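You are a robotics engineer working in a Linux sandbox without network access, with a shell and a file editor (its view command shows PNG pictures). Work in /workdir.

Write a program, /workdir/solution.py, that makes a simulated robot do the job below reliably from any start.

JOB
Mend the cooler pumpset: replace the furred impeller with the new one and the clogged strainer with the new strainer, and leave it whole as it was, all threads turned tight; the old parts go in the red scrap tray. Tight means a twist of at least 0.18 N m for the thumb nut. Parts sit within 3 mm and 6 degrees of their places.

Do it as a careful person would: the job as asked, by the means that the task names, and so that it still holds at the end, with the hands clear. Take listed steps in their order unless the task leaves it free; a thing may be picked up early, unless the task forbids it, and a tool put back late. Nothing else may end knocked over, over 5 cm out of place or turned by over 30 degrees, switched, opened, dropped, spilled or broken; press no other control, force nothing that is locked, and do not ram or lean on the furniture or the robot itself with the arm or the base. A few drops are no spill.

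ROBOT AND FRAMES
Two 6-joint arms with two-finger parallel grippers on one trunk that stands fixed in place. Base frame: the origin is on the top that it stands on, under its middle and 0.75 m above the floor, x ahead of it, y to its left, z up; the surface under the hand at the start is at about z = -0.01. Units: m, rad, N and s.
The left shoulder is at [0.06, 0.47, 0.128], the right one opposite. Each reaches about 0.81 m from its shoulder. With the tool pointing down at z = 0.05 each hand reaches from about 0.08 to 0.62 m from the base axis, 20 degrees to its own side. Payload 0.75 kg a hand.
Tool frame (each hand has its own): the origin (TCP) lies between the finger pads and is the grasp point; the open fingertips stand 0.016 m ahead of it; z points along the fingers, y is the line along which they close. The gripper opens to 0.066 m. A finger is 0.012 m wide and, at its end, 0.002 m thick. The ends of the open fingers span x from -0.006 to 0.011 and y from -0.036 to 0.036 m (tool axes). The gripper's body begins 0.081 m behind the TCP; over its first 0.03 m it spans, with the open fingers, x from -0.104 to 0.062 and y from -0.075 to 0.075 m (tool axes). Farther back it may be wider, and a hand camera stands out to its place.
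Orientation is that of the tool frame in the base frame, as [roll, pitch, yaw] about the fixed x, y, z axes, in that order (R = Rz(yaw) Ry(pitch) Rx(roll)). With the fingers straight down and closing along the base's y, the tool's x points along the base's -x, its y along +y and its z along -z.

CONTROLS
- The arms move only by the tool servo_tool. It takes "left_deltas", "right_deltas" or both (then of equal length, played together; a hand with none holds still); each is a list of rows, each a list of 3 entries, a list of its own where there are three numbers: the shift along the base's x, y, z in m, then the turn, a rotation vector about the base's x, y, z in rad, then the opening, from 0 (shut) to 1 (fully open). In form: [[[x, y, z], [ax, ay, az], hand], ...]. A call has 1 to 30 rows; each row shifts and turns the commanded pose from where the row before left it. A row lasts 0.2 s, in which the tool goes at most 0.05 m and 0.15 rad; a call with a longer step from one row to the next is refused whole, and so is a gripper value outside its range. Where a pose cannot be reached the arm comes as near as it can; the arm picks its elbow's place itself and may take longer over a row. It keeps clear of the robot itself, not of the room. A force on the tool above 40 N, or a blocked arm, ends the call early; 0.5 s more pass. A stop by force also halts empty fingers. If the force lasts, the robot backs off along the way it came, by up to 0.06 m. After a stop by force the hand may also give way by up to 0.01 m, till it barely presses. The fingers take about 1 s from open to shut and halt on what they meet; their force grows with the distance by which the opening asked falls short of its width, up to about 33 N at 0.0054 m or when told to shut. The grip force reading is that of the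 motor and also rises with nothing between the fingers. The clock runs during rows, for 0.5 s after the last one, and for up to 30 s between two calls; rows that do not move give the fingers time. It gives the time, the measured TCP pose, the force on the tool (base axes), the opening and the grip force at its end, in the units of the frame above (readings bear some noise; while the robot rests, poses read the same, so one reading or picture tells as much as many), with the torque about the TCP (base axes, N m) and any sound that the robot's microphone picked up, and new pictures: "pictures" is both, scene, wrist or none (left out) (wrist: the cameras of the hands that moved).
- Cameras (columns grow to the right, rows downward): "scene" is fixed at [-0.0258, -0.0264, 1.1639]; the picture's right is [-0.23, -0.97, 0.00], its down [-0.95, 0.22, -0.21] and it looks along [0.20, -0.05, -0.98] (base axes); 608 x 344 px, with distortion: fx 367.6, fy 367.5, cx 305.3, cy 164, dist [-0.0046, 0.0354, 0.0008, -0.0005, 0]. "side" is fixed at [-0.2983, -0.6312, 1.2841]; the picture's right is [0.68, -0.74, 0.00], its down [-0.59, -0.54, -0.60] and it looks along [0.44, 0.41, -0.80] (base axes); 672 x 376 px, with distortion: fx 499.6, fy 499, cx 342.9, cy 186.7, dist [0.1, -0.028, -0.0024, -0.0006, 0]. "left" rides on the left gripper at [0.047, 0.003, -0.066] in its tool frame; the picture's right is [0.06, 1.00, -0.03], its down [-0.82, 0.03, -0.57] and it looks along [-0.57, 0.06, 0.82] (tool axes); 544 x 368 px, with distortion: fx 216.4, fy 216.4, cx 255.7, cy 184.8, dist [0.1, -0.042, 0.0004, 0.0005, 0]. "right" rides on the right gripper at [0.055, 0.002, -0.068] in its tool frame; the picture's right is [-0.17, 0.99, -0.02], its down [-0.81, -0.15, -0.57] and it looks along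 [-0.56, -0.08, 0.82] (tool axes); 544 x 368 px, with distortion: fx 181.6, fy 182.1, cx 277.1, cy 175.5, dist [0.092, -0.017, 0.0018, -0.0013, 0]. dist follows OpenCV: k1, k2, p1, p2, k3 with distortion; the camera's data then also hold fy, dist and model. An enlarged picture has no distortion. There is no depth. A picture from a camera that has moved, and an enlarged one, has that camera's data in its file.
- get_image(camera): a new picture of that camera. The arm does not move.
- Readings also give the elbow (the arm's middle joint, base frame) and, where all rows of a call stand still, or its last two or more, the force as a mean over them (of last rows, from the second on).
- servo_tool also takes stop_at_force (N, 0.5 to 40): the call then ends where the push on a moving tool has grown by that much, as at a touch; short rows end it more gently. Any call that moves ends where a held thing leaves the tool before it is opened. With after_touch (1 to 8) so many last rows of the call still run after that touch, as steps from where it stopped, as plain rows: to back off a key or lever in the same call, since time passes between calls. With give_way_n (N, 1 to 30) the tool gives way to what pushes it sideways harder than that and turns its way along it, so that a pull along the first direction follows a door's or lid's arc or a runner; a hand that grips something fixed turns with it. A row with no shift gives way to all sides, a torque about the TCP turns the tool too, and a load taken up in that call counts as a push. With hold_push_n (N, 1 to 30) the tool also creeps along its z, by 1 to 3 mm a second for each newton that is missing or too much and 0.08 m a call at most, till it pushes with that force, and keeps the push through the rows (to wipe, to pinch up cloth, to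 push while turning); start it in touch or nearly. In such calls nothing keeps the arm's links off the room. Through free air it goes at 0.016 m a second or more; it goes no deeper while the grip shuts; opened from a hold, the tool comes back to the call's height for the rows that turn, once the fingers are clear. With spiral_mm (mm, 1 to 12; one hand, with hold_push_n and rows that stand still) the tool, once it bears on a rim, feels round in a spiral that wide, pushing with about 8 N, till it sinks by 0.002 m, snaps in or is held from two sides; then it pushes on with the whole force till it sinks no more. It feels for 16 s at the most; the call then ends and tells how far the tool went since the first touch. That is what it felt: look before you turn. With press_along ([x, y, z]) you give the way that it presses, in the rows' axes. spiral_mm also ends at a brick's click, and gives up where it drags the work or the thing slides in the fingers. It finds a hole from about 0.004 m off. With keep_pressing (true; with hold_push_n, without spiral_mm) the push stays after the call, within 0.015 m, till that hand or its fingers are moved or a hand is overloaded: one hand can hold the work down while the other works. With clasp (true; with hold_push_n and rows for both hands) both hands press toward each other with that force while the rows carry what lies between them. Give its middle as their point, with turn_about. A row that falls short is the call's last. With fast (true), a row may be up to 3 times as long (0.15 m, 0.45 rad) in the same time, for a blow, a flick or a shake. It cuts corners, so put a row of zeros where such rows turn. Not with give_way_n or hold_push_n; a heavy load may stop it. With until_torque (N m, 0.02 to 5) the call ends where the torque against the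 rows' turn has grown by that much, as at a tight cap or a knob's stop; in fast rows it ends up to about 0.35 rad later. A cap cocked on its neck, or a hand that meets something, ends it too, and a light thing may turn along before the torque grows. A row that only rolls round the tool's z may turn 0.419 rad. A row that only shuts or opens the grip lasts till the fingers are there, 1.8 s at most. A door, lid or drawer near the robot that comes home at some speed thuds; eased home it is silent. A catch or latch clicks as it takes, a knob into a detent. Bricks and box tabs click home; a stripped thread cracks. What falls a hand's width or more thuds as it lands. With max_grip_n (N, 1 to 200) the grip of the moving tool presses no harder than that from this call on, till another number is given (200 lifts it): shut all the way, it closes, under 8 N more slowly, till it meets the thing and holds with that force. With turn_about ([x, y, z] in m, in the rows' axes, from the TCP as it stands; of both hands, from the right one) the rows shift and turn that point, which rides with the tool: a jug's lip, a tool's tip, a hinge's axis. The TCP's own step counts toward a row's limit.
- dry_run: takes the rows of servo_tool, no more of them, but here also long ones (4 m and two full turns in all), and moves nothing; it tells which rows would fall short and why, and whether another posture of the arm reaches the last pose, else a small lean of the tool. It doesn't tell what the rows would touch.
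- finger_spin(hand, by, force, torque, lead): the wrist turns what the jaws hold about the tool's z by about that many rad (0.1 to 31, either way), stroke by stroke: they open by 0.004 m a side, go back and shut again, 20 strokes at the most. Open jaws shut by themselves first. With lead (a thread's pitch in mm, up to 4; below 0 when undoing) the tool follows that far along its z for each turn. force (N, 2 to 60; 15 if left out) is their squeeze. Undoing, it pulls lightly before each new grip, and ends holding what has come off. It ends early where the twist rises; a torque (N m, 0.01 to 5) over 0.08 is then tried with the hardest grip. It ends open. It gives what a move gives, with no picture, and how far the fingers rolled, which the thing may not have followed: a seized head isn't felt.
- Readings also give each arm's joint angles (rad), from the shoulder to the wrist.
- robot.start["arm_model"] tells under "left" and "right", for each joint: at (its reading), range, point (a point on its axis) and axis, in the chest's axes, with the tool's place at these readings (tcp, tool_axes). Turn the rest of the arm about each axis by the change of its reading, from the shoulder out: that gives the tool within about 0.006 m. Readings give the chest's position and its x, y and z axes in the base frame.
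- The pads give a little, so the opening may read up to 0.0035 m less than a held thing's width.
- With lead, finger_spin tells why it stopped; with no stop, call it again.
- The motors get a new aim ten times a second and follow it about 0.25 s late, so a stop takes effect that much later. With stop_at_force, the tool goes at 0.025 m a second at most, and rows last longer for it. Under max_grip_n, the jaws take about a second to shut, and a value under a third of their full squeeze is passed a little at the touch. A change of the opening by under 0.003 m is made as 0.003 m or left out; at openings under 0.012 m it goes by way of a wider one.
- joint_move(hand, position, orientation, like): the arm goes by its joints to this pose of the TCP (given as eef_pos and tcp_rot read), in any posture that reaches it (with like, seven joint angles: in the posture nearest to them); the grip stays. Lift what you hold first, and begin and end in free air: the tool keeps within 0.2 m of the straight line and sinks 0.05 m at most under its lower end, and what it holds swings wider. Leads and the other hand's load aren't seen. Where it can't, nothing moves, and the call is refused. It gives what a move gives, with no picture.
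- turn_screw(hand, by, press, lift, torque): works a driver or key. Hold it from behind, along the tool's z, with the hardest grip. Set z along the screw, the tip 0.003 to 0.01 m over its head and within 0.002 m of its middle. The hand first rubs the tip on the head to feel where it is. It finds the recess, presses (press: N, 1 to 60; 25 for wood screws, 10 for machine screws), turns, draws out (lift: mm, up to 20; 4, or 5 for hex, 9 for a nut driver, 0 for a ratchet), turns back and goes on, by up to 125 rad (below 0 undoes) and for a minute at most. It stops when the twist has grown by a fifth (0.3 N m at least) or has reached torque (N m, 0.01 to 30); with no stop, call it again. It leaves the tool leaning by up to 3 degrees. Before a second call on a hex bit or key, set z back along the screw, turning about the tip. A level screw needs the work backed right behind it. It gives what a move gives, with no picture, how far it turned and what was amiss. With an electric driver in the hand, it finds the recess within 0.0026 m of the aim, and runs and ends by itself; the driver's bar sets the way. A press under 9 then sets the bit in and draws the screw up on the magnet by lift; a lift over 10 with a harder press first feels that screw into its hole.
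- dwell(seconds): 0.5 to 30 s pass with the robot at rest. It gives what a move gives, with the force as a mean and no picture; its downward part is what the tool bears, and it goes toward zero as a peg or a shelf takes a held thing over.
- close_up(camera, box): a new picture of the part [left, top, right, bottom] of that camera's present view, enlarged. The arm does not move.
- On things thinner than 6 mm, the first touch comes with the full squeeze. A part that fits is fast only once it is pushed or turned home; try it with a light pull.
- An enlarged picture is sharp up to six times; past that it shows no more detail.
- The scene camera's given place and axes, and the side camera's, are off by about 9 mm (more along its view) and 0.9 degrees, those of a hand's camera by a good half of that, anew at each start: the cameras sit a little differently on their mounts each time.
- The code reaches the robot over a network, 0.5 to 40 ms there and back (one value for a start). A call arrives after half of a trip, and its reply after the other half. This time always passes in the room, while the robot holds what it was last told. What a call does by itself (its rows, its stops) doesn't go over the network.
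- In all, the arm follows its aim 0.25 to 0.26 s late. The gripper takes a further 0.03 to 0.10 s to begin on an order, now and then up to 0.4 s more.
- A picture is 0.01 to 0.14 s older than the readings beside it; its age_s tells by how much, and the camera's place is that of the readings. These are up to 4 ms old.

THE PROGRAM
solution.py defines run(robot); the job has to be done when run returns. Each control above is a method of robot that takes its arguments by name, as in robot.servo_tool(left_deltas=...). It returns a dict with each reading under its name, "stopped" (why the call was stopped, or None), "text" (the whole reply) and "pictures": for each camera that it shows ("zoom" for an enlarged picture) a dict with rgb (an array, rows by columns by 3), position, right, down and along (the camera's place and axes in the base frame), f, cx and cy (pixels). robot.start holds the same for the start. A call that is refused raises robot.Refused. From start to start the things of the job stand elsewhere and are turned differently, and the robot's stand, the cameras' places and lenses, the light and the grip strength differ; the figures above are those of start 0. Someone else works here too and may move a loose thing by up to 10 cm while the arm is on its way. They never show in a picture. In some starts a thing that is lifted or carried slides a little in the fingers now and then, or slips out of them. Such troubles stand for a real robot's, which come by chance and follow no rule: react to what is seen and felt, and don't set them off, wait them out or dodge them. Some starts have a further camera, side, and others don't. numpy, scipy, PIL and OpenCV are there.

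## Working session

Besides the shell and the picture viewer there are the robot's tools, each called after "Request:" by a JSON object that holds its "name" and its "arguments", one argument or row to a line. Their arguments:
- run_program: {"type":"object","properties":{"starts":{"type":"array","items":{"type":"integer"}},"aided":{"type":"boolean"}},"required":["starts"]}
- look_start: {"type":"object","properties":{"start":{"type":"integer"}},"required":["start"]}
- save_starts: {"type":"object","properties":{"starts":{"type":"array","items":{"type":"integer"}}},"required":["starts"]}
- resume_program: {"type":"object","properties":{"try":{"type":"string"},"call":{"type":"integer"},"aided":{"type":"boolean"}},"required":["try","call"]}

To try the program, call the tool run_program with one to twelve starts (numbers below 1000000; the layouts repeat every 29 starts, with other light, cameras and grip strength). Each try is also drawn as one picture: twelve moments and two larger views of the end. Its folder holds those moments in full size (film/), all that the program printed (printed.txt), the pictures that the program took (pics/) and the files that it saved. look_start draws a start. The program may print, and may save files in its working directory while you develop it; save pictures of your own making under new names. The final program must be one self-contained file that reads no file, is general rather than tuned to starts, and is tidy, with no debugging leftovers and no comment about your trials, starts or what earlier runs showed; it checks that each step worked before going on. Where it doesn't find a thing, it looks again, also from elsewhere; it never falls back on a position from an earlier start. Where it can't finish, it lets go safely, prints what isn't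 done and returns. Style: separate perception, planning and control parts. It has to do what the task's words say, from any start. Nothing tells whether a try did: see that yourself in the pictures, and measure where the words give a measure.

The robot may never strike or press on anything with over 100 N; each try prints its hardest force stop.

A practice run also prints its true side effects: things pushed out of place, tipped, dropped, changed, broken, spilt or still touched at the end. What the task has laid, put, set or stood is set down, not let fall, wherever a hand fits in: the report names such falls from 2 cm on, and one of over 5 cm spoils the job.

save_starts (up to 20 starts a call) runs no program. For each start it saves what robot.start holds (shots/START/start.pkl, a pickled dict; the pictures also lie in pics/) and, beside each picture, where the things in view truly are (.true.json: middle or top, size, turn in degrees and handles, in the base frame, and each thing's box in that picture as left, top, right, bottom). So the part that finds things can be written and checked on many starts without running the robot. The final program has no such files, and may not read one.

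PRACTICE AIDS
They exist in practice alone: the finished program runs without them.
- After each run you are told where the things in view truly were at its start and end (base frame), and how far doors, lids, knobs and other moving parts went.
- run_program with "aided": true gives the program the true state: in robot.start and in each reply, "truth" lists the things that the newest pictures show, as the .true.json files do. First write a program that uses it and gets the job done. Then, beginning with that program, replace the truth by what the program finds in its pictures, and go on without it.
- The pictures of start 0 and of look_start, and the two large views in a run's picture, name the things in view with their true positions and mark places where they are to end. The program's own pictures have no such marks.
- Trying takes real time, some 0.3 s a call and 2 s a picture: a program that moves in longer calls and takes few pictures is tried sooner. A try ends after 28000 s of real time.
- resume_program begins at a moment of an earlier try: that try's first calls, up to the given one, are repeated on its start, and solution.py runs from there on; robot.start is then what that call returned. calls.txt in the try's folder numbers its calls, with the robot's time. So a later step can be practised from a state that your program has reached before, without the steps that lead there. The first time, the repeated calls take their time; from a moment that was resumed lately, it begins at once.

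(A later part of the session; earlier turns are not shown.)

```bash
cd /workdir && cat src/a_geometry.py src/d_view.py src/f_plan.py
```

```text
from functools import lru_cache
from itertools import cycle, product
from typing import Callable, NamedTuple

import cv2
import numpy as np
from scipy import ndimage
from scipy.spatial.transform import Rotation

MM = 0.001
DEG = np.pi / 180


class Trouble(Exception):
    """A step did not work out."""


# ======================================================================================
# Geometry: poses are 4x4 matrices
# ======================================================================================

def rot(vector):
    return cv2.Rodrigues(np.array(vector, float))[0]


def rotvec(matrix):
    return Rotation.from_matrix(matrix).as_rotvec()


def pose(place=(0, 0, 0), axes=None):
    result = np.eye(4)
    result[:3, 3] = place
    if axes is not None:
        result[:3, :3] = axes
    return result


def spin(angle):
    return pose(axes=rot([0, 0, angle]))


def pitch(angle):
    return pose(axes=rot([0, angle, 0]))


def up(height):
    return pose([0, 0, height])


def inverse(frame):
    return pose(-frame[:3, :3].T @ frame[:3, 3], frame[:3, :3].T)


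def apply(frame, points):
    return np.asarray(points, float) @ frame[:3, :3].T + frame[:3, 3]


def gap(start, end):
    """Shift and rotation vector, in the outer frame's axes, that lead from start to end."""
    return np.r_[end[:3, 3] - start[:3, 3], rotvec(end[:3, :3] @ start[:3, :3].T)]


def nudged(frame, step):
    """The pose that lies one gap() further on."""
    return pose(frame[:3, 3] + step[:3], rot(step[3:6]) @ frame[:3, :3])


def offset(reference, frame):
    """Shift and rotation vector of a pose in the reference's own axes."""
    return gap(np.eye(4), inverse(reference) @ frame)


def tolerance(across, height, tilt, turn):
    """Tolerances in mm and degrees for a gap()."""
    return np.array([across * MM, across * MM, height * MM, tilt * DEG, tilt * DEG, turn * DEG])


def yaw_of(frame):
    return np.arctan2(frame[1, 0], frame[0, 0])


def tilt_of(frame):
    return np.arccos(np.clip(frame[2, 2], -1, 1))


def wrap(angle, period=2 * np.pi):
    return (angle + period / 2) % period - period / 2


def length(vector):
    return float(np.linalg.norm(vector))


def leans(tilts, yaws):
    """Turns for all pairs of these tilts about x and y, with each of these yaws, in degrees."""
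    return [pose(axes=rot([x * DEG, y * DEG, 0])) @ spin(yaw * DEG) for x, y, yaw in product(tilts, tilts, yaws)]


def corners(half_x, half_y, low, high):
    return np.array([[x, y, z] for x in (-half_x, half_x) for y in (-half_y, half_y) for z in (low, high)], float)


DOWN = pose(axes=np.diag([-1.0, 1.0, -1.0]))


# ======================================================================================
# Perception: pictures and the fitting of shapes to their edges
# ======================================================================================

def camera_pose(picture):
    axes = np.array([picture["right"], picture["down"], picture["along"]], float).T
    return pose(picture["position"], Rotation.from_matrix(axes).as_matrix())


def lens_matrix(picture):
    return np.array([[picture["f"], 0, picture["cx"]],
                     [0, picture.get("fy", picture["f"]), picture["cy"]], [0, 0, 1]])


def zoom_box(picture, camera, points, margin=0.0):
    """The part of a camera's view that shows these points."""
    local = apply(inverse(camera), points)
    local[:, 2] = np.maximum(local[:, 2], np.linalg.norm(local[:, :2], axis=1) / 1.4)
    pixels = cv2.projectPoints(local, np.zeros(3), np.zeros(3), lens_matrix(picture),
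                               np.array(picture.get("dist", np.zeros(5)), float))[0][:, 0]
    size = np.array(picture["rgb"].shape[1::-1])
    extent = np.ptp(pixels, axis=0) + 2 * margin * picture["f"] / np.median(local[:, 2])
    half = size * np.clip((extent / size).max(), 1 / 6, 0.95) / 2
    middle = np.clip((pixels.min(0) + pixels.max(0)) / 2, half, size - half)
    return [int(round(value)) for value in (*(middle - half), *(middle + half))]


def sample(image, pixels):
    pixels = np.asarray(pixels, np.float32)
    count = pixels.size // 2
    rows = np.zeros((count // 256 + 1, 256, 2), np.float32)
    rows.reshape(-1, 2)[:count] = pixels.reshape(-1, 2).clip(-9, 9999)
    values = cv2.remap(image, rows, None, cv2.INTER_LINEAR, borderMode=cv2.BORDER_CONSTANT)
    return values.reshape((-1,) + image.shape[2:])[:count].reshape(pixels.shape[:-1] + image.shape[2:])


class View:
    """An undistorted picture, its camera's pose and what is known to stand in the way."""

    def __init__(self, picture, camera=None):
        self.lens = lens_matrix(picture)
        self.rgb = np.ascontiguousarray(picture["rgb"], np.uint8)
        if picture.get("dist") is not None:
            self.rgb = cv2.undistort(self.rgb, self.lens, np.array(picture["dist"], float))
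        self.camera = camera_pose(picture) if camera is None else camera
        self.size = np.array(self.rgb.shape[1::-1])
        self.free = np.zeros(self.rgb.shape[:2], np.uint8)
        self.free[3:-3, 3:-3] = 255
        self.obstacles = []
        tone = np.log(cv2.GaussianBlur(self.rgb.astype(np.float32), (0, 0), 0.9) + 60)
        red, green, blue = cv2.split(tone)
        tone = cv2.merge([(red + green + blue) / 3, 1.5 * (red - green), 0.75 * (red + green) - 1.5 * blue])
        dx, dy = cv2.Sobel(tone, -1, 1, 0, scale=1 / 8), cv2.Sobel(tone, -1, 0, 1, scale=1 / 8)
        self.tensor = cv2.merge([(dx * dx - dy * dy).sum(2), 2 * (dx * dy).sum(2), (dx * dx + dy * dy).sum(2)])
        self.grain = max(float(np.sqrt(np.percentile(self.tensor[::3, ::3, 2], 30))), 0.0015)

    def project(self, points):
        local = apply(inverse(self.camera), points)
        return (local @ self.lens.T)[..., :2] / np.maximum(local[..., 2:], 1e-3)

    def rays(self, pixels):
        pixels = np.asarray(pixels, float)
        lifted = np.concatenate([pixels, np.ones_like(pixels[..., :1])], -1)
        return lifted @ np.linalg.inv(self.lens).T @ self.camera[:3, :3].T

    def on_level(self, pixels, z):
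        rays = self.rays(pixels)
        return self.camera[:3, 3] + rays * (z - self.camera[2, 3]) / rays[..., 2:]

    def shows(self, points):
        seen = sample(self.free, self.project(points)) > 250
        for shape, frame in self.obstacles:
            local = inverse(frame)
            seen &= ~shape.blocks(apply(local, points), apply(local, self.camera[:3, 3]), grow=0.8)
        return seen

    def whiteness(self, points):
        """The median of the darkest colour channel at those points that it shows; zero if there are none."""
        shown = points[self.shows(points)]
        return float(np.median(sample(self.rgb, self.project(shown)).min(1))) if len(shown) else 0.0

    def outline(self, shape, frame):
        """Visible edge points in the shape's frame, with their pixels and normals."""
        points, tangents, seen = shape.edges(apply(inverse(frame), self.camera[:3, 3]))
        seen &= self.shows(apply(frame, points))
        pixels = self.project(apply(frame, points[seen]))
        along = self.project(apply(frame, points[seen] + 1e-4 * tangents[seen])) - pixels
        along /= np.maximum(np.linalg.norm(along, axis=1, keepdims=True), 1e-9)
        return points[seen], pixels, along[:, ::-1] * [1, -1], seen

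    def contrast(self, tensor, normal_x, normal_y):
        """How much the colour changes across an edge with this normal, less than along it."""
        aligned = tensor[..., 0] * (normal_x ** 2 - normal_y ** 2) + tensor[..., 1] * 2 * normal_x * normal_y
        return np.sqrt(np.maximum(2 * aligned - tensor[..., 2], 0))

    def belief(self, contrast):
        """Contrast as a trust, from 0 to 1, that it is an edge and not grain."""
        return contrast ** 2 / (contrast ** 2 + (2.5 * self.grain + 0.004) ** 2)

    def crossings(self, pixels, normals, reach):
        """Offsets and trust of the edges met along each normal within so many pixels."""
        steps = np.arange(-reach, reach + 0.1, 0.5)
        tensor = sample(self.tensor, pixels[:, None] + steps[:, None] * normals[:, None])
        profile = self.contrast(tensor, normals[:, :1], normals[:, 1:])
        profile = cv2.GaussianBlur(profile, (5, 1), 1.0)
        before, here, after = profile[:, :-2], profile[:, 1:-1], profile[:, 2:]
        peak = (here > before) & (here >= after)
        fine = 0.25 * (after - before) / np.maximum(2 * here - before - after, 1e-9)
        return steps[1:-1] + np.where(peak, fine, 0), np.where(peak, self.belief(here), 0)


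class Fit:
    """A fitted pose, the share of its edges that the picture bears out, and their number."""

    def __init__(self, frame, support=0.0, count=0):
        self.frame, self.support, self.count = frame, support, count

    def score(self):
        return self.support * self.count / (self.count + 20)


def pixel_slopes(view, frame, points, normals):
    """Motion of edge pixels along their normals for a shift and turn in the shape's axes."""
    relative = inverse(view.camera) @ frame
    local = apply(relative, points)
    scaled = normals * [view.lens[0, 0], view.lens[1, 1]] / local[:, 2:]
    by_shift = np.c_[scaled, -(scaled * local[:, :2]).sum(1) / local[:, 2]] @ relative[:3, :3]
    return np.c_[by_shift, np.cross(points, by_shift)]


def pull_of_edges(offsets, trust, moved, blur):
    """Where the nearby edges draw each sample, and how firmly."""
    miss = offsets - moved[:, None]
    weights = trust * np.exp(-0.5 * (miss / blur) ** 2)
    total = weights.sum(1)
    return (weights * miss).sum(1) / (total + 1e-9), total / (total + 0.25)


def refine(view, shape, frame, blur=4.0, prior=None, spread=(0.02,) * 3 + (0.1,) * 3):
    """Draw a pose onto the edges; spread says how far it is likely to lie from the prior."""
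    prior = frame if prior is None else prior
    stiffness = np.diag(1 / np.square(spread))
    while True:
        points, pixels, normals, _ = view.outline(shape, frame)
        if len(points) < 12:
            return Fit(frame)
        offsets, trust = view.crossings(pixels, normals, np.ceil(2.5 * blur + 2))
        for _ in range(6):
            moved = ((view.project(apply(frame, points)) - pixels) * normals).sum(1)
            miss, weight = pull_of_edges(offsets, trust, moved, blur)
            slopes = pixel_slopes(view, frame, points, normals)
            weighted = slopes.T * weight / (2 * blur) ** 2
            step = np.linalg.solve(weighted @ slopes + stiffness, weighted @ miss - stiffness @ offset(prior, frame))
            frame = frame @ nudged(np.eye(4), step)
        if blur <= 0.8:
            break
        blur = max(0.8, blur * 0.6)
    moved = ((view.project(apply(frame, points)) - pixels) * normals).sum(1)
    support = (trust * np.exp(-0.5 * ((offsets - moved[:, None]) / 1.0) ** 2)).max(1)
    return Fit(frame, float(support.mean()), len(points))


def slide(view, shape, frame, reach, count=3):
    """The best places, with scores, for a shape that is slid by up to reach (m) across the view."""
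    depth = apply(inverse(view.camera), frame[:3, 3])[2]
    _, pixels, normals, _ = view.outline(shape, frame)
    if len(pixels) < 12:
        return []
    if not hasattr(view, "layers"):
        view.layers = []
        for angle in np.arange(12) * np.pi / 12:
            layer = view.belief(view.contrast(view.tensor, np.cos(angle), np.sin(angle)))
            layer = cv2.GaussianBlur(cv2.dilate(layer.astype(np.float32), np.ones((3, 3))), (0, 0), 1.5)
            view.layers.append((layer - 0.5 * cv2.GaussianBlur(layer, (0, 0), 8))[::2, ::2])
    span = int(np.clip(reach * view.lens[0, 0] / depth / 2, 2, 150))
    layers = [np.pad(layer, span + 1) for layer in view.layers]
    votes = np.zeros((2 * span + 1,) * 2, np.float32)
    bins = np.round(np.arctan2(normals[:, 1], normals[:, 0]) * 12 / np.pi).astype(int) % 12
    for (column, row), k in zip(np.round(pixels / 2).astype(int) + 1, bins):
        votes += layers[k][row:row + 2 * span + 1, column:column + 2 * span + 1]
    rows, columns = np.nonzero(votes == cv2.dilate(votes, np.ones((5, 5))))
    found = []
    for k in np.argsort(-votes[rows, columns])[:count]:
        pixel = view.project(frame[:3, 3]) + 2 * (np.array([columns[k], rows[k]]) - span)
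        place = view.camera[:3, 3] + depth * view.rays(pixel)
        found.append((votes[rows[k], columns[k]] / (len(pixels) + 20), pose(place, frame[:3, :3])))
    return found


def search(view, shape, guesses, reach, spread, keep=8):
    """The best fit of a shape from several guessed poses, each slid across the view."""
    found = [hit for guess in guesses for hit in slide(view, shape, guess, reach)]
    found.sort(key=lambda hit: -hit[0])
    fits = [refine(view, shape, frame, 4.0, spread=spread) for _, frame in found[:keep]]
    return max(fits, key=Fit.score, default=Fit(guesses[0]))


# ======================================================================================
# Planning: reach, clearance, grasps, places and routes
# ======================================================================================

class Kinematics:
    """An arm's joints: swing, lean, elbow bend, forearm roll, wrist pitch and tool roll."""

    def __init__(self, start, side):
        model, joints = start["arm_model"][side], [0, 1, 3, 4, 5, 6]
        points = np.array(list(model["point"]) + [model["tcp"]]) + start["chest position"]
        self.shoulder = points[1]
        self.upper, self.fore, self.hand = (length(points[b] - points[a]) for a, b in ((1, 3), (3, 5), (5, 7)))
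        self.span = 0.988 * (self.upper + self.fore)
        zero = np.array(model["at"])[joints] - self.solve(pose(points[7], np.transpose(model["tool_axes"])))
        self.limits = np.array(model["range"])[joints] - (zero * [0, 1, 1, 0, 1, 0])[:, None]

    def elbow(self, angles):
        return pose(self.shoulder) @ spin(angles[0]) @ pitch(angles[1]) @ up(self.upper) @ pitch(angles[2])

    def forward(self, angles):
        wrist = spin(angles[3]) @ pitch(angles[4]) @ spin(angles[5])
        return self.elbow(angles) @ up(self.fore) @ wrist @ up(self.hand)

    def wrist(self, tool):
        """From the shoulder to the wrist."""
        return tool[:3, 3] - self.hand * tool[:3, 2] - self.shoulder

    def solve(self, tool):
        x, y, z = self.wrist(tool)
        cosine = (x * x + y * y + z * z - self.upper ** 2 - self.fore ** 2) / (2 * self.upper * self.fore)
        bend = np.arccos(np.clip(cosine, -1, 1))
        lean = np.arctan2(np.hypot(x, y), z) - np.arctan2(np.sin(bend), self.upper / self.fore + np.cos(bend))
        arm = [np.arctan2(y, x), lean, bend]
        turn = self.elbow(arm)[:3, :3].T @ tool[:3, :3]
        return np.r_[arm, np.arctan2(turn[1, 2], turn[0, 2]), tilt_of(turn), np.arctan2(turn[2, 1], -turn[2, 0])]

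    def jacobian(self, angles, point=(0, 0, 0)):
        here = self.forward(angles) @ pose(point)
        return np.array([gap(here, self.forward(angles + step) @ pose(point)) for step in 1e-5 * np.eye(6)]).T / 1e-5

    def spare(self, tool):
        """How much farther (m) the arm could reach; below zero if a joint is near its end."""
        angles = self.solve(tool)
        room = np.minimum(angles - self.limits[:, 0], self.limits[:, 1] - angles)
        if room.min() < 0.11 or room[5] < 0.3 or angles[4] < 0.5:
            return -1.0
        return self.span - length(self.wrist(tool))

    def eased(self, tool):
        """The pose, leaning outward just as far as the arm needs to reach it."""
        outward = tool[:3, 3] - self.shoulder
        step = np.array([0, 0, 0, outward[1], -outward[0], 0]) * 0.005 / length(outward[:2])
        for _ in range(200):
            if length(self.wrist(tool)) < self.span and self.solve(tool)[4] < self.limits[4, 1] - 0.1:
                break
            tool = nudged(tool, step)
        return tool

    def between(self, start, end, shares):
        """Poses along a straight line, turning the way round that the wrist allows."""
        (lean_a, yaw_a), (lean_b, yaw_b) = lean_and_yaw(start), lean_and_yaw(end)
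        change = self.solve(end) - self.solve(start)
        turn = change[0] - change[5] + wrap(yaw_b - yaw_a - change[0] + change[5])
        return [self.eased(pose(start[:3, 3] + share * (end[:3, 3] - start[:3, 3]),
                                rot(lean_a + share * (lean_b - lean_a))) @ spin(yaw_a + share * turn) @ DOWN)
                for share in shares]


def lean_and_yaw(tool):
    axis = np.array([tool[1, 2], -tool[0, 2], 0])
    lean = axis * np.arctan2(length(axis), -tool[2, 2]) / max(length(axis), 1e-9)
    return lean, yaw_of(pose(axes=rot(-lean)) @ tool @ DOWN)


@lru_cache
def hand_points(width):
    """Points (m) on the fingers, opened so wide, and on the gripper's body and camera."""
    rims = [(-2, 9, 3, 16), (-8, 12, 10, 0), (-16, 17, 22, -25), (-25, 20, 37, -50)]
    fingers = [(x, side * (width / MM / 2 + thickness), z)
               for back, front, thickness, z in rims for x in (back, front) for side in (-1, 0, 1)]
    body = [(x, y, z) for x in (-104, -76, -48, -20, 8, 35, 62) for y in range(-75, 76, 25) for z in (-81, -125)]
    camera = [(x, y, z) for x, z in ((45, -52), (80, -72), (95, -100)) for y in (-25, 25)]
    return np.array(fingers) * MM, np.array(body + camera) * MM


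class Obstacles:
    """Distances from a hand to whatever stands on the table, from a map of its heights."""

    LEVEL = 0.006

    def __init__(self, heights):
        flat = np.array([np.minimum(depth_in(heights <= z), 0.06) for z in np.arange(0, 0.38, self.LEVEL)])
        self.field = flat.copy()
        for rise in range(1, 10):
            self.field[rise:] = np.minimum(self.field[rise:], np.hypot(flat[:-rise], (rise - 0.5) * self.LEVEL))

    def distance(self, points):
        levels = np.clip(np.round((points[:, 2] - TABLE) / self.LEVEL).astype(int), 0, len(self.field) - 1)
        return float(self.field[(levels,) + cell_of(points)].min())

    def clearance(self, model, tool, opening=0.066, load=None):
        """The room round an arm and, if their opening is given, its fingers, which need less."""
        wrist, elbow = model.shoulder + model.wrist(tool), model.elbow(model.solve(tool))[:3, 3]
        links = np.vstack([np.linspace(elbow, wrist, 9), np.linspace(wrist, apply(tool, [0, 0, -0.125]), 4)])
        fingers, body = (apply(tool, points) for points in hand_points(opening))
        room = [self.distance(body), body[:, 2].min() - TABLE, 2 * (self.distance(links) - 0.035)]
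        if opening:
            room.append(2.5 * self.distance(fingers))
        if load is not None:
            room.append(1.5 * self.distance(apply(tool, load)))
        return min(room)


def grasp_of(part, yaw, slant=0.0):
    """The tool's pose in a part's frame, with the pads on its gripping cylinder."""
    pad = np.array([0.0 if part.kind is NUT and not slant else 0.0025, 0, 0.008])
    height = part.kind.shoulder * part.unit + 0.012 + 0.004 * min(np.cos(slant), 0)
    return spin(yaw) @ up(height) @ pitch(slant) @ DOWN @ pose(-pad)


@lru_cache
def grasps_of(part):
    """All grasps of a part, the plainest first."""
    slants = np.r_[0, np.outer([6, 12, 24, 36, 45, 63, 81, 90, 99, 117], [-1, 1]).ravel(), 180]
    grasps = [grasp_of(part, yaw * DEG, slant * DEG) for slant in slants for yaw in range(0, 360, 15)
              if abs(slant) < 50 or not part.kind.ears]
    if part.kind is STRAINER:
        wall = pose([0, (STRAINER.radius + STRAINER_BORE) * part.unit / 2, 0])
        grasps += [spin(yaw * DEG) @ wall @ pitch(slant * DEG) @ spin(turn) @ pose([-0.0025, 0, -0.004])
                   for slant in slants[:9] for yaw in (60, 90, 120, 240, 270, 300) for turn in (0, np.pi)]
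    return grasps


class Place(NamedTuple):
    frame: np.ndarray
    where: str          # "pump", "table" or "tray"
    cost: float = 0.0


class Carry(NamedTuple):
    cost: float = np.inf
    hand: object = None
    grasp: np.ndarray = None
    target: Place = None
    pushed: bool = False   # by shut fingers, instead of lifted


def pose_cost(hand, part, place, grasp, obstacles, pushed=False):
    """How awkward it is to hold a part at a place; infinite if it can't be done."""
    tool = place.frame @ grasp
    slant = tilt_of(tool @ DOWN) / DEG
    if slant > 52 or abs(tool[2, 1]) > 0.14:
        return np.inf
    spare = min(hand.model.spare(hand.expect(tool)), hand.model.spare(hand.expect(up(0.025) @ tool)))
    if spare < 0:
        return np.inf
    opening = 0.002 if pushed else part.girth(grasp) + 0.018
    room = obstacles.clearance(hand.model, tool, opening if place.where == "table" else 0)
    if room < 0.004:
        return np.inf
    faults = [(slant / 10) ** 2 if place.where == "pump" else slant / 21,
              max(0.04 - room, 0) / 0.009, max(0.02 - spare, 0) / 0.012]
    mishaps = sum(length(gap(tool, other) / tolerance(30, 30, 20, 40)) < 1 for other in hand.mishaps)
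    return place.cost + np.square(faults).sum() + 5 * mishaps ** 2


def plan_delivery(hand, part, grasp, targets, obstacles, cost=0.0, best=Carry()):
    """The best target for a part that is held in this way, unless a better plan is known."""
    for target in targets:
        total = cost + 0.1 * abs(yaw_of(target.frame @ grasp @ DOWN))
        if target.where == "pump":
            askew = (target.frame @ grasp)[:3, 1] @ targets[0].frame[:3, 0]
            total += askew ** 2 * (4 if part.kind.ears else 1)
        if total + target.cost < best.cost:
            total += pose_cost(hand, part, target, grasp, obstacles)
            best = Carry(total, hand, grasp, target) if total < best.cost else best
    return best


def plan_carry(hands, part, source, targets, obstacles):
    """The best hand, grasp and target for taking a part from one place to another."""
    best = Carry()
    for grasp, hand in product(grasps_of(part), hands):
        cost = pose_cost(hand, part, source, grasp, obstacles)
        if cost < best.cost:
            best = plan_delivery(hand, part, grasp, targets, obstacles, cost, best)
    return best


def plan_push(hands, part, pump, obstacles):
    """A short push toward the open table, for a part that can't be grasped where it lies."""
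    ground, outline = part.resting(part.frame)[0], part.outline(part.frame)
    source, options = Place(part.frame, "table"), [Carry()]
    for heading in range(0, 360, 30):
        way = (ground @ spin(heading * DEG))[:3, 0]
        if not all(obstacles.distance(outline + step * way + [0, 0, 0.004]) for step in (0.01, 0.02, 0.03, 0.04)):
            continue
        tip = ground[:3, 3] + way * (((outline - ground[:3, 3]) @ way).min() - 0.008) + [0, 0, 0.008]
        distance = length((ground[:3, 3] + 0.04 * way - pump[:3, 3])[:2])
        target = Place(pose(0.045 * way) @ part.frame, "table", abs(distance - 0.2) / 0.002)
        for hand, yaw, slant in product(hands, range(0, 360, 20), range(-45, 46, 15)):
            tool = pose(tip) @ spin(yaw * DEG) @ pitch(slant * DEG) @ DOWN @ pose([-0.0035, 0, -0.016])
            grasp = inverse(part.frame) @ tool
            cost = sum(pose_cost(hand, part, place, grasp, obstacles, pushed=True) for place in (source, target))
            options.append(Carry(cost, hand, grasp, target, pushed=True))
    return min(options, key=lambda option: option.cost)


def turned(places, count=8):
    """The places, each in several turns."""
    return [place._replace(frame=place.frame @ spin(2 * np.pi * k / count)) for place in places for k in range(count)]


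def plan_relay(hands, part, source, targets, stops, obstacles, toll):
    """The next carry toward the targets: straight there or, at a toll, to a stop where a better grasp is had."""
    def onward(stop, tilt_on_arrival=0, tilt=0):
        resting = Place(stop.frame @ part.posture(tilt), "table", stop.cost + toll)
        cost = plan_carry(hands, part, resting, targets, obstacles).cost
        return Place(stop.frame @ part.posture(tilt_on_arrival), "table", cost)

    if all(pose_cost(hand, part, source, grasp, obstacles) == np.inf for hand in hands for grasp in grasps_of(part)):
        return Carry()
    carry, tilt = plan_carry(hands, part, source, targets, obstacles), part.resting(source.frame)[1]
    if carry.cost > toll:
        targets = targets + turned([onward(stop) for stop in stops])
        carry = plan_carry(hands, part, source, targets, obstacles)
    if tilt and carry.cost > 2 * toll:
        topples = [topple for topple in part.kind.topples if topple[0] <= tilt]
        targets = targets + turned([onward(stop, *topple) for stop in turned(stops) for topple in topples], 12)
        carry = plan_carry(hands, part, source, targets, obstacles)
    return carry


def parking_places(free, part, near, hands, count=6):
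    """Places on the bare table, close to a point and away from the trunk, that all these hands reach."""
    room = depth_in(free & (GRID[..., 0] > -0.04)) - max(part.extent, 0.03)
    cost = np.where(room > 0.012, (np.maximum(0.05 - room, 0) / 0.015) ** 2, np.inf) + distance_from(near) / 0.1
    cost += (np.maximum(0.18 - distance_from([0, 0]), 0) / 0.015) ** 2
    for hand in hands:
        radius = distance_from(hand.model.shoulder - hand.shift)
        cost += (np.maximum(np.abs(radius - 0.39) - 0.11, 0) / 0.03) ** 2
    places = []
    while len(places) < count and np.isfinite(cost.min()):
        cell = np.unravel_index(cost.argmin(), cost.shape)
        places.append(Place(pose([*GRID[cell], TABLE]), "table", cost[cell]))
        cost[distance_from(GRID[cell]) < 0.05] = np.inf
    return places


def tray_room(tray, part, frame, others):
    """The least gap from a part to the tray's walls and to other discs, all in the tray's frame."""
    gaps = []
    for middle, radius in part.discs(frame):
        gaps.append((tray.size / 2 - 0.008 - np.abs(middle[:2])).min() - radius)
        gaps += [length((middle - other)[:2]) - radius - size for other, size in others]
    return min(gaps)


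def tray_places(tray, part, others):
    """Places in the tray; a part with ears lies aslant and leaves a corner free."""
    frames = []
    for x, y in ((1, 1), (1, -1), (-1, 1), (-1, -1)):
        if part.kind.ears:
            middle = pose([*(tray.size * [-0.08 * x, -0.07 * y]), 0.004])
            frames += [middle @ spin((x * y * 52 + turn) * DEG) for turn in (0, 180)]
        else:
            middles = [pose([*((tray.size / 2 - 0.008 - part.extent - margin * MM) * [x, y]), 0.004])
                       for margin in range(6, 30, 2)]
            middle = max(middles, key=lambda frame: tray_room(tray, part, frame, others))
            frames += [middle @ spin(turn * DEG) for turn in range(0, 360, 45)]
    return [Place(tray.frame @ frame, "tray", max(0.015 - tray_room(tray, part, frame, others), 0) / 0.002)
            for frame in frames]


def viewpoint(model, place):
    """A pose at a place, or as near as the arm gets upright, with the camera looking outward."""
    outward = (place - model.shoulder) * [1, 1, 0]
    short = max(length(outward) - 0.51, 0.02)
    return pose(place - short * outward / length(outward)) @ spin(np.arctan2(outward[1], outward[0])) @ DOWN


def lookouts(hand, obstacles):
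    """Poses from which a hand's camera overlooks the table."""
    shoulder = hand.model.shoulder
    for radius, swing in ((0.40, 40), (0.32, 75), (0.46, 62), (0.46, 20), (0.28, 10)):
        place = apply(pose(shoulder) @ spin(-np.sign(shoulder[1]) * swing * DEG), [radius, 0, 0.27 - shoulder[2]])
        for roll in (-2.3, -0.8, 0.8, 2.3):
            tool = pose(place) @ DOWN
            tool = tool @ spin(roll - hand.model.solve(tool)[5])
            if obstacles.clearance(hand.model, tool) > 0.04:
                yield tool


def plan_route(model, start, end, obstacles, load):
    """Poses to pass between two others: up, across as low as is safe, if need be by a detour, and down."""
    options, (low, high) = [], sorted([start[2, 3], end[2, 3]])
    for height in np.r_[np.arange(high, max(high, 0.30) + 0.01, 0.02), np.arange(high - 0.03, low, -0.03)]:
        first, last = (up(height - frame[2, 3]) @ frame for frame in (start, end))
        stations = [pose(first[:3, 3], last[:3, :3]), pose(last[:3, 3], first[:3, :3])]
        stations += [pose(aside) @ middle for middle in model.between(first, last, [0.3, 0.7])
                     for aside in ([0, np.copysign(0.08, model.shoulder[1]), 0], [0.06, 0, 0])]
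        routes = [[first, last]] + [[first, station, last] for station in stations
                                    if not high <= height <= 0.24 and abs(model.solve(station)[5]) < 2.8]
        for route in routes:
            room = np.array([obstacles.clearance(model, tool, load=load) for a, b in zip(route, route[1:])
                             for tool in model.between(a, b, np.linspace(0.02, 0.98, 16))])
            if room.min() > 0.035:
                return route + [end]
            options.append((np.sum(np.maximum(0.04 - room, 0) ** 4) * (1 + 3 * height), room.min(), route + [end]))
    _, room, route = min(options, key=lambda option: option[0])
    if room <= 0:
        raise Trouble("there is no clear way for the arm")
    return route
```

```bash
cd /workdir && cat src/e_table.py; cat dev/debug.py dev/trace.py; cat lg.sh lc.sh res.sh dev/calls.py
```

```text
# ======================================================================================
# Perception: the table from above, and the things on it
# ======================================================================================

TABLE = -0.006
TRAY_RIM = 0.029
CELL = 0.003
GRID = np.dstack(np.meshgrid(np.arange(-0.06, 0.70, CELL), np.arange(-0.63, 0.63, CELL), indexing="ij"))
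UPRIGHT = (0.03, 0.03, 0.008, 0.03, 0.03, 0.3)
LYING = (0.008, 0.03, 0.03, 0.3, 0.03, 0.05)
LEANING = (0.01, 0.01, 0.01, 0.2, 0.2, 0.2)


def cell_of(points):
    cells = np.round((np.asarray(points)[..., :2] - GRID[0, 0]) / CELL).astype(int)
    return tuple(np.moveaxis(np.clip(cells, 0, np.array(GRID.shape[:2]) - 1), -1, 0))


def distance_from(point):
    return np.hypot(GRID[..., 0] - point[0], GRID[..., 1] - point[1])


def depth_in(mask):
    """How far each cell lies inside a mask."""
    return cv2.distanceTransform(mask.astype(np.uint8), cv2.DIST_L2, 5).clip(0, 1000) * CELL


def rectangle(frame, half_x, half_y):
    local = np.abs((GRID - frame[:2, 3]) @ frame[:2, :2])
    return (local[..., 0] < half_x) & (local[..., 1] < half_y)


def smooth(layer, width):
    return cv2.GaussianBlur(layer.astype(np.float32), (0, 0), width / CELL)


class TopView:
    """Pictures laid flat on the table's grid, with their colours told against the table's own."""

    def __init__(self, views, height=0.0):
        self.seen = np.zeros(GRID.shape[:2], bool)
        rgb = np.zeros(GRID.shape[:2] + (3,), np.float32)
        points = np.dstack([GRID, np.full(GRID.shape[:2], TABLE + height)])
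        for view in views:
            rays = points - view.camera[:3, 3]
            shown = (rays @ view.camera[:3, 2] > 0.03) & (np.linalg.norm(rays, axis=2) < -3 * rays[..., 2])
            shown &= view.shows(points.reshape(-1, 3)).reshape(shown.shape)
            rgb[shown] = sample(cv2.GaussianBlur(view.rgb, (0, 0), 0.8), view.project(points))[shown]
            self.seen |= shown
        red, green, blue = cv2.split(np.log(rgb + 15))
        self.tint = np.dstack([(red + green + blue) / 3, red - green, green - blue])
        if self.seen.sum() > 500:
            self.tint -= self._background()
        self.tint[~self.seen] = 0

    def _background(self):
        x, y = GRID[..., 0] - 0.3, GRID[..., 1]
        terms = np.dstack([np.ones_like(x), x, y, x * x, x * y, y * y])
        known, tint = terms[self.seen][::7], self.tint[self.seen][::7]
        grey = np.exp(-(tint[:, 1:] ** 2).sum(1) / 0.3 ** 2)
        scatter = np.array([0.2, 0.05, 0.05])
        likeness = [grey * np.exp(-(((tint - one) / scatter) ** 2).sum(1)) for one in tint[::len(tint) // 60]]
        weight = max(likeness, key=np.sum)
        for _ in range(8):
            normal = known.T * weight @ known + np.diag([1e-9] + [3e-4 * weight.sum()] * 5)
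            factors = np.linalg.solve(normal, known.T * weight @ tint)
            weight = np.exp(-(((tint - known @ factors) / scatter) ** 2).sum(1))
        return terms @ factors

    def cluttered(self):
        """Cells that do not show bare table."""
        tint = smooth(self.tint, CELL)
        relief = np.hypot(*np.gradient(tint[..., 0]))
        odd = (np.hypot(tint[..., 1], tint[..., 2]) > 0.12) | (tint[..., 0] > 0.3) | (relief > 0.05)
        odd = ndimage.binary_fill_holes(ndimage.binary_closing(odd & (depth_in(self.seen) > 0.01), iterations=2))
        return ndimage.binary_opening(odd)

    def leaflet(self):
        """Cells that a large, light thing covers."""
        light = (self.tint[..., 0] > 0.25) & (np.hypot(self.tint[..., 1], self.tint[..., 2]) < 0.3)
        labels, _ = ndimage.label(ndimage.binary_opening(light & (GRID[..., 0] > 0.05)))
        large = np.bincount(labels.ravel()) * CELL ** 2 > 0.007
        grown = depth_in(~large[labels] | (labels == 0)) < 0.06
        return depth_in(ndimage.binary_fill_holes(grown)) > 0.05

    def red(self):
        tint = smooth(self.tint, CELL / 2)
        return (tint[..., 1] > 0.25) & (tint[..., 1] > 1.15 * tint[..., 2])

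    def spots(self, colour, radius, count, allowed=True):
        """The middles of the patches of about this radius that stand out most in this colour."""
        match = np.clip(self.tint @ colour, 0, 1.2) * allowed
        score = smooth(match, 0.6 * radius) - smooth(match, 1.4 * radius)
        peaks = np.argwhere((score == ndimage.maximum_filter(score, int(2 * radius / CELL))) & (score > 0.025))
        peaks = sorted(map(tuple, peaks), key=lambda cell: -score[cell])
        return [np.r_[GRID[cell], TABLE] for cell in peaks[:count]]


class Tray:
    """The scrap tray: a rectangle whose frame lies on the table with x along its longer side."""

    def __init__(self, frame, size):
        self.frame, self.size = frame, size

    @staticmethod
    def find(top):
        labels, count = ndimage.label(ndimage.binary_opening(ndimage.binary_fill_holes(top.red()), iterations=3))
        if not count:
            return None
        cells = GRID[labels == np.bincount(labels.ravel())[1:].argmax() + 1]
        middle, size, angle = cv2.minAreaRect(cells.astype(np.float32))
        if min(size) < 0.11 or max(size) > 0.3 or len(cells) * CELL ** 2 < 0.75 * size[0] * size[1]:
            return None
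        turn = angle * DEG + (size[0] < size[1]) * np.pi / 2
        return Tray(pose([*middle, TABLE]) @ spin(turn), np.array([max(size), min(size)]) - 0.006)

    def follow(self, top):
        """Fit the tray to another view; returns how far it has moved."""
        evidence = np.where(top.red(), 1.0, -0.7 * top.seen).astype(np.float32)
        steps = np.arange(-55, 56) * CELL
        window = np.dstack(np.meshgrid(steps, steps, indexing="ij"))
        reluctance = 600 * np.minimum(distance_from(self.frame[:3, 3]), 0.1)
        options = []
        for turn in np.arange(-45, 46, 3) * DEG:
            axes = (self.frame @ spin(turn))[:3, :3]
            inside = (np.abs(window @ axes[:2, :2]) < self.size / 2).all(2).astype(np.float32)
            score = smooth(cv2.filter2D(evidence, -1, inside, borderType=cv2.BORDER_CONSTANT), CELL)
            score -= reluctance + 60 * abs(turn)
            cell = np.unravel_index(score.argmax(), score.shape)
            options.append((score[cell] / inside.sum(), pose([*GRID[cell], TABLE], axes)))
        share, frame = max(options, key=lambda option: option[0])
        if share < 0.1:
            raise Trouble("the scrap tray is out of sight")
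        moved, self.frame = gap(self.frame, frame), frame
        return length(moved[:3]) + 0.06 * length(moved[3:])


def find_pump(view, place):
    """The whole pumpset near a place on the table: its fit and its scale."""
    shape = pump_shape(1.0, [part for part in pumpset(1.0).values() if part.mounted])
    eye = view.camera[:3, 3]
    guesses = [pose(eye + (place - eye) / scale) @ up(RIM_HEIGHT * MM) @ spin(yaw * DEG)
               for scale in (0.92, 0.98, 1.04, 1.10, 1.16) for yaw in range(-90, 90, 6)]
    fit = search(view, shape, guesses, 0.07, (0.1, 0.1, 0.1, 0.015, 0.015, 0.1), keep=4)
    foot = apply(fit.frame, [0, 0, -RIM_HEIGHT * MM])
    scale = (TABLE - eye[2]) / (foot[2] - eye[2])
    fit.frame = pose(eye + (foot - eye) * scale) @ up(RIM_HEIGHT * MM * scale) @ spin(yaw_of(fit.frame))
    return fit, scale


def find_near(view, shape, frame, reach):
    """A large shape near a pose; if it may be far off, it may also be turned and tilted more."""
    if reach < 0.02:
        guesses = [up(z * MM) @ frame @ spin(yaw * DEG) for z, yaw in product((-5, 0, 5), (-2, 0, 2))]
        return search(view, shape, guesses, reach, (0.02,) * 3 + (0.03,) * 3, 3)
    turns = leans((-5, 0, 5), range(-9, 10, 3))
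    best = Fit(frame)
    for x, y in sorted(product((0, -0.4 * reach, 0.4 * reach), repeat=2), key=length):
        guesses = [pose([x, y, z * MM]) @ frame @ turn for z, turn in product(range(-16, 17, 8), turns)]
        best = max(best, search(view, shape, guesses, reach / 2, (0.02,) * 3 + (0.08,) * 3, 10), key=Fit.score)
        if best.score() > 0.58:
            break
    return best


def find_resting(view, part, grounds, reach):
    """A part that rests near one of these frames on the table, however it is turned or tipped."""
    fits = []
    for tilt in part.kind.tilts:
        period = 360 // part.kind.symmetry if part.kind.symmetry else 1
        turns = [spin(heading * DEG) @ part.posture(tilt) @ spin(yaw * DEG)
                 for heading in (range(0, 360, 12) if tilt % 180 else [0])
                 for yaw in np.arange(-period / 2, period / 2, 20 if tilt % 180 else 7.5)]
        spread = LYING if tilt % 180 else UPRIGHT
        fits += [search(view, part.shape, [ground @ turn for turn in turns], reach, spread, 5) for ground in grounds]
        if max(fit.score() for fit in fits) > 0.72:
            break
    return max(fits, key=Fit.score)


class SceneCamera:
    def __init__(self, robot):
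        self.robot, self.picture = robot, robot.start["pictures"]["scene"]
        self.correction = np.eye(4)

    def map_view(self, points, margin=0.0):
        camera = self.correction @ camera_pose(self.picture)
        reply = self.robot.close_up(camera="scene", box=zoom_box(self.picture, camera, points, margin))
        return View(reply["pictures"]["zoom"], camera)

    def overview(self):
        return [self.map_view(corners(0.33, 0.31, TABLE, TABLE) + [0.33, y, 0]) for y in (-0.28, 0.28)]


class Bench:
    """What is known of the table and the things on it."""

    def __init__(self, robot):
        self.scene = SceneCamera(robot)
        self.pump, self.scale, self.parts = None, 1.0, {}
        self.tray = None
        self.seen = self.clutter = self.leaflet = np.zeros(GRID.shape[:2], bool)

    def survey(self):
        self.views = self.scene.overview()
        top = TopView(self.views)
        self.seen, self.clutter, self.leaflet = top.seen, top.cluttered(), top.leaflet()
        if self.pump is not None:
            self.leaflet &= distance_from(self.pump[:3, 3]) > 0.13
        self.spot_tray(self.scene)

    def _overview(self, eye):
        return self.views if eye is self.scene else eye.overview()

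    def spot_tray(self, eye):
        tray = Tray.find(TopView(self._overview(eye), TRAY_RIM))
        if tray and (self.tray is None or (tray.size > self.tray.size - 0.015).all()):
            self.tray = tray
        return tray is not None

    def spot_pump(self, eye):
        allowed = ~self.leaflet & ~self.tray_cells(0.015)
        for place in TopView(self._overview(eye)).spots(YELLOWISH, 0.08, 4, allowed):
            fit, scale = find_pump(eye.map_view(corners(0.1, 0.1, 0, 0.15) + place), place)
            if fit.support > 0.5 and fit.count > 300 and 0.85 < scale < 1.25:
                self.pump, self.scale, self.parts = fit.frame, scale, pumpset(scale)
                return True
        return False

    def likely_places(self, eye, part, others):
        """Where a part's colour shows and, for a nut, which is coloured like the pump's foot, round the pump."""
        top = TopView(self._overview(eye), 0.5 * part.kind.height * part.unit)
        allowed = ~self.leaflet & (distance_from(self.pump[:3, 3]) > 0.05) & ~(top.red() & self.tray_cells(0.015))
        for middle, radius in (disc for other in others for disc in other.discs(other.frame)):
            allowed &= distance_from(middle) > radius + 0.01
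        places = top.spots(part.colour, part.kind.radius * part.unit, 10, allowed)
        if part.kind is NUT:
            places += [apply(self.pump @ spin(turn * DEG), [0, 0.07 * self.scale, 0]) for turn in range(0, 360, 36)]
        return places

    def spot_part(self, eye, part):
        others = [other for other in self.parts.values() if other is not part and other.frame is not None]
        twins = [other.middle(other.frame) for other in others if other.kind is part.kind]
        places, ground = self.likely_places(eye, part, others), np.eye(4)
        if part.frame is not None:
            ground = part.resting(part.frame)[0]
            places.insert(0, ground[:3, 3])
        for place in map(self.ground_under, places):
            view = eye.map_view(corners(part.extent, part.extent, 0, 0.04) + place, 0.025)
            view.obstacles.append((self.stack(), self.pump))
            fit = find_resting(view, part, [pose(place, ground[:3, :3])], 0.025)
            middle = part.middle(fit.frame)
            if fit.support > 0.58 and fit.count > 70 and all(length((middle - twin)[:2]) > 0.02 for twin in twins):
                part.frame = up(self.ground_under(middle)[2] - part.lowest(fit.frame)) @ fit.frame
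                return True
        return False

    def ground_under(self, point):
        return np.r_[point[:2], TABLE + FOOT_HEIGHT * self.scale * MM * self.foot_cells()[cell_of(point)]]

    def stack(self, *without):
        return pump_shape(self.scale, [part for part in self.parts.values() if part.mounted and part not in without])

    def foot_cells(self):
        return rectangle(self.pump, 58 * self.scale * MM, 82 * self.scale * MM)

    def tray_cells(self, margin=0.0):
        if self.tray is None:
            return np.zeros(GRID.shape[:2], bool)
        return rectangle(self.tray.frame, *(self.tray.size / 2 + margin))

    def in_tray(self, part):
        return part.frame is not None and self.tray_cells(-0.015)[cell_of(part.frame[:3, 3])]

    def heights(self, without=None):
        """How high things may stand over each cell."""
        heights = 0.05 * self.clutter
        heights[self.tray_cells(0.015)] = TRAY_RIM
        heights[self.tray_cells(-0.012)] = 0.004
        unit = self.scale * MM
        if self.pump is not None:
            points = apply(inverse(self.pump), np.dstack([GRID, 0 * heights + TABLE])[self.clutter])
            eye = apply(inverse(self.pump), self.views[0].camera[:3, 3])
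            heights[self.clutter] = np.where(self.stack().blocks(points, eye, 12), 0.004, heights[self.clutter])
        for part in sorted(self.parts.values(), key=lambda part: part is not without):
            for middle, radius in part.discs(part.frame) if part.frame is not None else ():
                margin, height = (0.03, 0) if part is without else (0.003, part.kind.height * unit + 0.004)
                heights[distance_from(middle) < radius + margin] = height
        layers = [(self.leaflet, np.minimum(0.03 + 3 * depth_in(self.leaflet), 0.28)),
                  (distance_from([0, 0]) < 0.055, 0.04), (distance_from([0, 0]) < 0.03, 1.0),
                  ((GRID[..., 0] < 0.16) & (np.abs(GRID[..., 1]) > 0.36), 0.08)]
        if self.pump is not None:
            top = max([STUD_TOP] + [part.kind.seat + part.rise + part.kind.height
                                    for part in self.parts.values() if part.mounted and part is not without])
            layers += [(self.foot_cells(), FOOT_HEIGHT * unit), (rectangle(self.pump, 11 * unit, 100 * unit), 0.005),
                       (distance_from(self.pump[:3, 3]) < 46 * unit, 33 * unit),
                       (distance_from(self.pump[:3, 3]) < 35 * unit, (RIM_HEIGHT + min(top, 38)) * unit),
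                       (rectangle(self.pump, 13 * unit, 63 * unit), (RIM_HEIGHT + top) * unit),
                       (rectangle(self.pump @ pose([35 * unit, 0, 0]), 35 * unit, 9 * unit), RIM_HEIGHT * unit)]
        return np.max([heights] + [cells * height for cells, height in layers], axis=0)


import pickle, time, zlib
np.set_printoptions(precision=2,suppress=True,linewidth=200)
def fmt(g): return np.r_[g[:3]*1e3,g[3:]/DEG]
NPIC=[0]
def dump(view,items,text):
    im=view.rgb.copy()
    for k,(sh,T) in enumerate(items):
        for p in view.outline(sh,T)[1]:
            x,y=np.round(p).astype(int);im[y,x]=[(0,255,0),(255,0,255),(0,255,255)][k%3]
    NPIC[0]+=1;cv2.putText(im,f'{NPIC[0]} {text}',(3,14),0,.45,(255,255,0));cv2.imwrite(f'v{NPIC[0]:03d}.png',im[...,::-1])
def extra(o): return [l for l in o['text'].split('\n') if not l.startswith(('left_','right_','chest','t:','right joints allow','left joints allow'))]
class Recorder:
    def __init__(s,robot,calls=0): s.robot=robot;s.start=robot.start;s.Refused=robot.Refused;s.calls=calls;s.truth=robot.start.get('truth',[]);s.trace=[];s.t=0
    def __getattr__(s,name):
        f=getattr(s.robot,name)
        def call(**k):
            r=f(**k);s.calls+=1;s.t=r.get('t',s.t)
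            if r.get('pictures'): s.pic=list(r['pictures'].values())[0];s.truth=r.get('truth',[])
            s.trace.append((s.calls,name,k,{a:b for a,b in r.items() if a not in('pictures','truth')}))
            if name!='close_up':
                e=[l for l in extra(r) if l and not l.startswith('stops so far')]
                if e: log('   !!',name,[l[:230] for l in e])
            return r
        return call
# development harness: logging, overlays, checkpoints
import traceback,sys,os
cv2.setNumThreads(1)
LOG=open('log.txt','w');REC=[None];VIEWS=[]
def log(*a): print(f'[{REC[0].calls} {REC[0].t:.0f}]',*a,file=LOG,flush=True)
def flush_views(keep=0):
    while len(VIEWS)>keep:
        v=VIEWS.pop(0);im=v.rgb.copy();txt=v.tag
        for k,(sc,px) in enumerate(v.best.values()):
            for x,y in np.round(px).astype(int):
                if 0<=x<im.shape[1] and 0<=y<im.shape[0]:im[y,x]=[(0,255,0),(255,0,255),(0,255,255)][k%3]
            txt+=' %.2f'%sc[1]
        cv2.putText(im,f'{v.n} {txt}',(3,14),0,.45,(255,255,0));cv2.imwrite(f'v{v.n:04d}.jpg',im[...,::-1],[1,92])
_vi=View.__init__
def vi(s,*a,**k):
    _vi(s,*a,**k);s.n=REC[0].calls;s.best={};s.tag='/'.join([f.name for f in traceback.extract_stack() if f.name not in('vi','_close_up','view','map_view','w','<lambda>','<listcomp>')][-3:]);flush_views();VIEWS.append(s)
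View.__init__=vi
_refine=refine
def refine(view,shape,*a,**k):
    f=_refine(view,shape,*a,**k)
    if f.count and f.score()>view.best.get(id(shape),[(-1,)])[0][0]: view.best[id(shape)]=((f.score(),f.support),view.outline(shape,f.frame)[1])
    return f
def sups(): return ' '.join('%.2f'%b[0][1] for b in VIEWS[-1].best.values()) if VIEWS else ''
def hook(cls,name,after):
    f=getattr(cls,name)
    def w(s,*a,**k):
        r=f(s,*a,**k);log(name,after(s,r,*a,**k));return r
    setattr(cls,name,w)
def rel(s):
    h=s.hand;T=inverse(h.pump@h.held.seat())@h.tool@h.hold;n=h.held.kind.symmetry
    return f'rel {T[:3,3]*1e3} tilt {T[:2,2]/DEG} yaw {wrap(yaw_of(T)/DEG,360/n) if n else 0:.1f}' if length(T[:3,3])<.08 else ''
hook(Worker,'watch_held',lambda s,r,*a:f'{sups()} hold {s.hand.hold[:3,3]*1e3} {s.hand.hold[:2,2]/DEG} {rel(s)}')
hook(Worker,'watch_mounted',lambda s,r,p,*a:f'{sups()} rise {p.rise:.2f} {fmt(offset(s.hand.pump@p.seat(p.rise),r))} tool {apply(inverse(r),s.hand.tool[:3,3])*1e3} {(inverse(s.hand.pump)@s.hand.tool)[:2,2]/DEG} w {s.hand.width}')
hook(Worker,'watch_loose',lambda s,r,p,f,*a:f'{sups()} {fmt(gap(f,r))} map {p.frame[:3,3]*1e3}')
hook(View,'whiteness',lambda s,r,p:f'{r:.0f} n {s.shows(p).sum()}')
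hook(Arm,'twist',lambda s,r,*a:f'{r} z {s.tool[2,3]*1e3:.1f} rise {offset(s.pump@s.held.seat(),s.tool@s.hold)[2]/s.held.unit:.1f}')
Arm.doubt=0.
hook(Worker,'gauge_scale',lambda s,r:f'{s.bench.scale:.4f} -> {r:.4f}')
hook(Worker,'close_on',lambda s,r,p,*a:f'{s.hand.width*1e3:.1f} of {p.kind.grip*p.unit*1e3:.1f} hold {s.hand.hold[:3,3]*1e3} {s.hand.hold[:2,2]/DEG}')
hook(Hand,'register',lambda s,r,*a:f'{s.side} {s.shift*1e3} {rotvec(s.droop)/DEG}')
hook(Hand,'calibrate',lambda s,r:f'{sups()} {s.mount[:3,3]*1e3}')
hook(Arm,'feed',lambda s,r,g,*a,**k:f'left {r*1e3:.1f} F {s.force} err {fmt(s.error(g))}')
hook(Arm,'heave',lambda s,r,*a,**k:f'left {r*1e3:.1f} F {s.force} wound {s.wound*1e3}')
hook(Arm,'roll',lambda s,r,*a,**k:f'{s.angles[5]:.3f} cmd {s.command[5]:.3f} twist {s.effort[5]:.2f} {r}')
hook(Bench,'spot_part',lambda s,r,e,p:f'{p.name} {r} {sups()} {np.r_[p.frame[:3,3]*1e3,tilt_of(p.frame)/DEG] if p.frame is not None else None}')
hook(Job,'plan',lambda s,r,p,w,n:f'{p.name} {r.hand.side} {"PUSH "*r.pushed}cost {r.cost:.1f} slant {np.arctan2(r.grasp[2,0],-r.grasp[2,2])/DEG:.0f} to {r.target.where} {r.target.frame[:2,3]} yaw {yaw_of(r.target.frame@r.grasp@DOWN)/DEG:.0f}')
class Saver(pickle.Pickler):
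    def persistent_id(s,o): return 'robot' if isinstance(o,Recorder) else None
class Loader(pickle.Unpickler):
    def persistent_load(s,p): return REC[0]
    def find_class(s,m,n): return globals()[n] if m==__name__ else super().find_class(m,n)
Kind.__reduce_ex__=lambda s,p:(kind_named,(s.build.__name__[4:].upper(),))
def kind_named(n): return globals()[n]
View.__getstate__=lambda s:dict(camera=s.camera)
def checkpoint(job,k):
    import types
    m=types.ModuleType(__name__);vars(m).update(globals());sys.modules[__name__]=m
    Saver(open(f'ck{k}.pkl','wb')).dump((job,REC[0].calls))
NT=[0]
def ti(s,m):
    Exception.__init__(s,m);log('!! TROUBLE',m,[f.name for f in traceback.extract_stack() if f.name!='w'][-6:-1]);NT[0]+=1
    if NT[0]>MAXT: raise RuntimeError('too many troubles')
Trouble.__init__=ti
MAXT=6
RESUME=None
def run(robot):
    REC[0]=robot=Recorder(robot);first=0
    if RESUME: first=RESUME[1];job,robot.calls=Loader(open(f'/workdir/runs/{RESUME[0]}/ck{first}.pkl','rb')).load()
    else: job=Job(robot)
    try:
        for k,(text,action,*a) in list(enumerate(job.steps()))[first:]:
            checkpoint(job,k);log('=====',k,text);
            if not job.attempt(text,action,*a): print('GAVE UP',k);break
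        else: print('ALL DONE')
    except Exception as e:
        log(traceback.format_exc());print('FAILED',k,text,repr(e))
    finally: flush_views();pickle.dump(robot.trace,open('trace.pkl','wb'));log('cpu',time.process_time())
Hand.mishaps=property(lambda s:s.__dict__.setdefault('_m',[]),lambda s,v:s.__dict__.update(_m=v))
Arm.lost=None;Part.askew=np.eye(4)
hook(Worker,'seek_on_pump',lambda s,r,p:f'{p.name} {p.mounted} {sups()} rise {p.rise:.1f} {fmt(gap(np.eye(4),p.askew))}')
#!/bin/bash
# lg.sh RUN [from step] [to step]
sed -n "/===== ${2:-0} /,/===== ${3:-99} /p" /workdir/runs/$1/log.txt | grep -v '^ ' | tr -s ' ' | cut -c1-${W:-170}
#!/bin/bash
# lc.sh RUN fromcall tocall
awk -v a=$2 -v b=$3 '{n=substr($1,2)+0; if(n>=a&&n<=b)print}' /workdir/runs/$1/log.txt | sed 's/  */ /g' | cut -c1-${W:-150}
#!/bin/bash
# res.sh RUN STEP : build for resuming
cd /workdir; ./build.sh debug trace; sed -i "s/^RESUME=None/RESUME=('$1',$2)/" solution.py; grep "===== $2 " runs/$1/log.txt
import pickle,sys,numpy as np
np.set_printoptions(precision=2,suppress=True,linewidth=200)
tr=pickle.load(open(f'/workdir/runs/{sys.argv[1]}/trace.pkl','rb'))
a,b=int(sys.argv[2]),int(sys.argv[3])
for n,name,k,r in tr:
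    if a<=n<=b and name!='close_up':
        s='left' if 'left_deltas' in k or k.get('hand')=='left' else 'right'
        rows=k.get(s+'_deltas',[[[0,0,0],[0,0,0],0]])
        print(n,'%.1f'%r['t'],s[0],len(rows),'d',np.sum([x[0] for x in rows],0)*1e3,'pos',np.array(r[s+'_eef_pos'])*1e3,'F',np.array(r[s+'_force']),'M',np.array(r[s+'_moment']),'w',r[s+'_gripper_width'],r[s+'_grasp_force'],'q',np.array(r[s+'_joint angles'])[[0,1,3,4,5,6]].tolist() if len(sys.argv)>4 else '')
```

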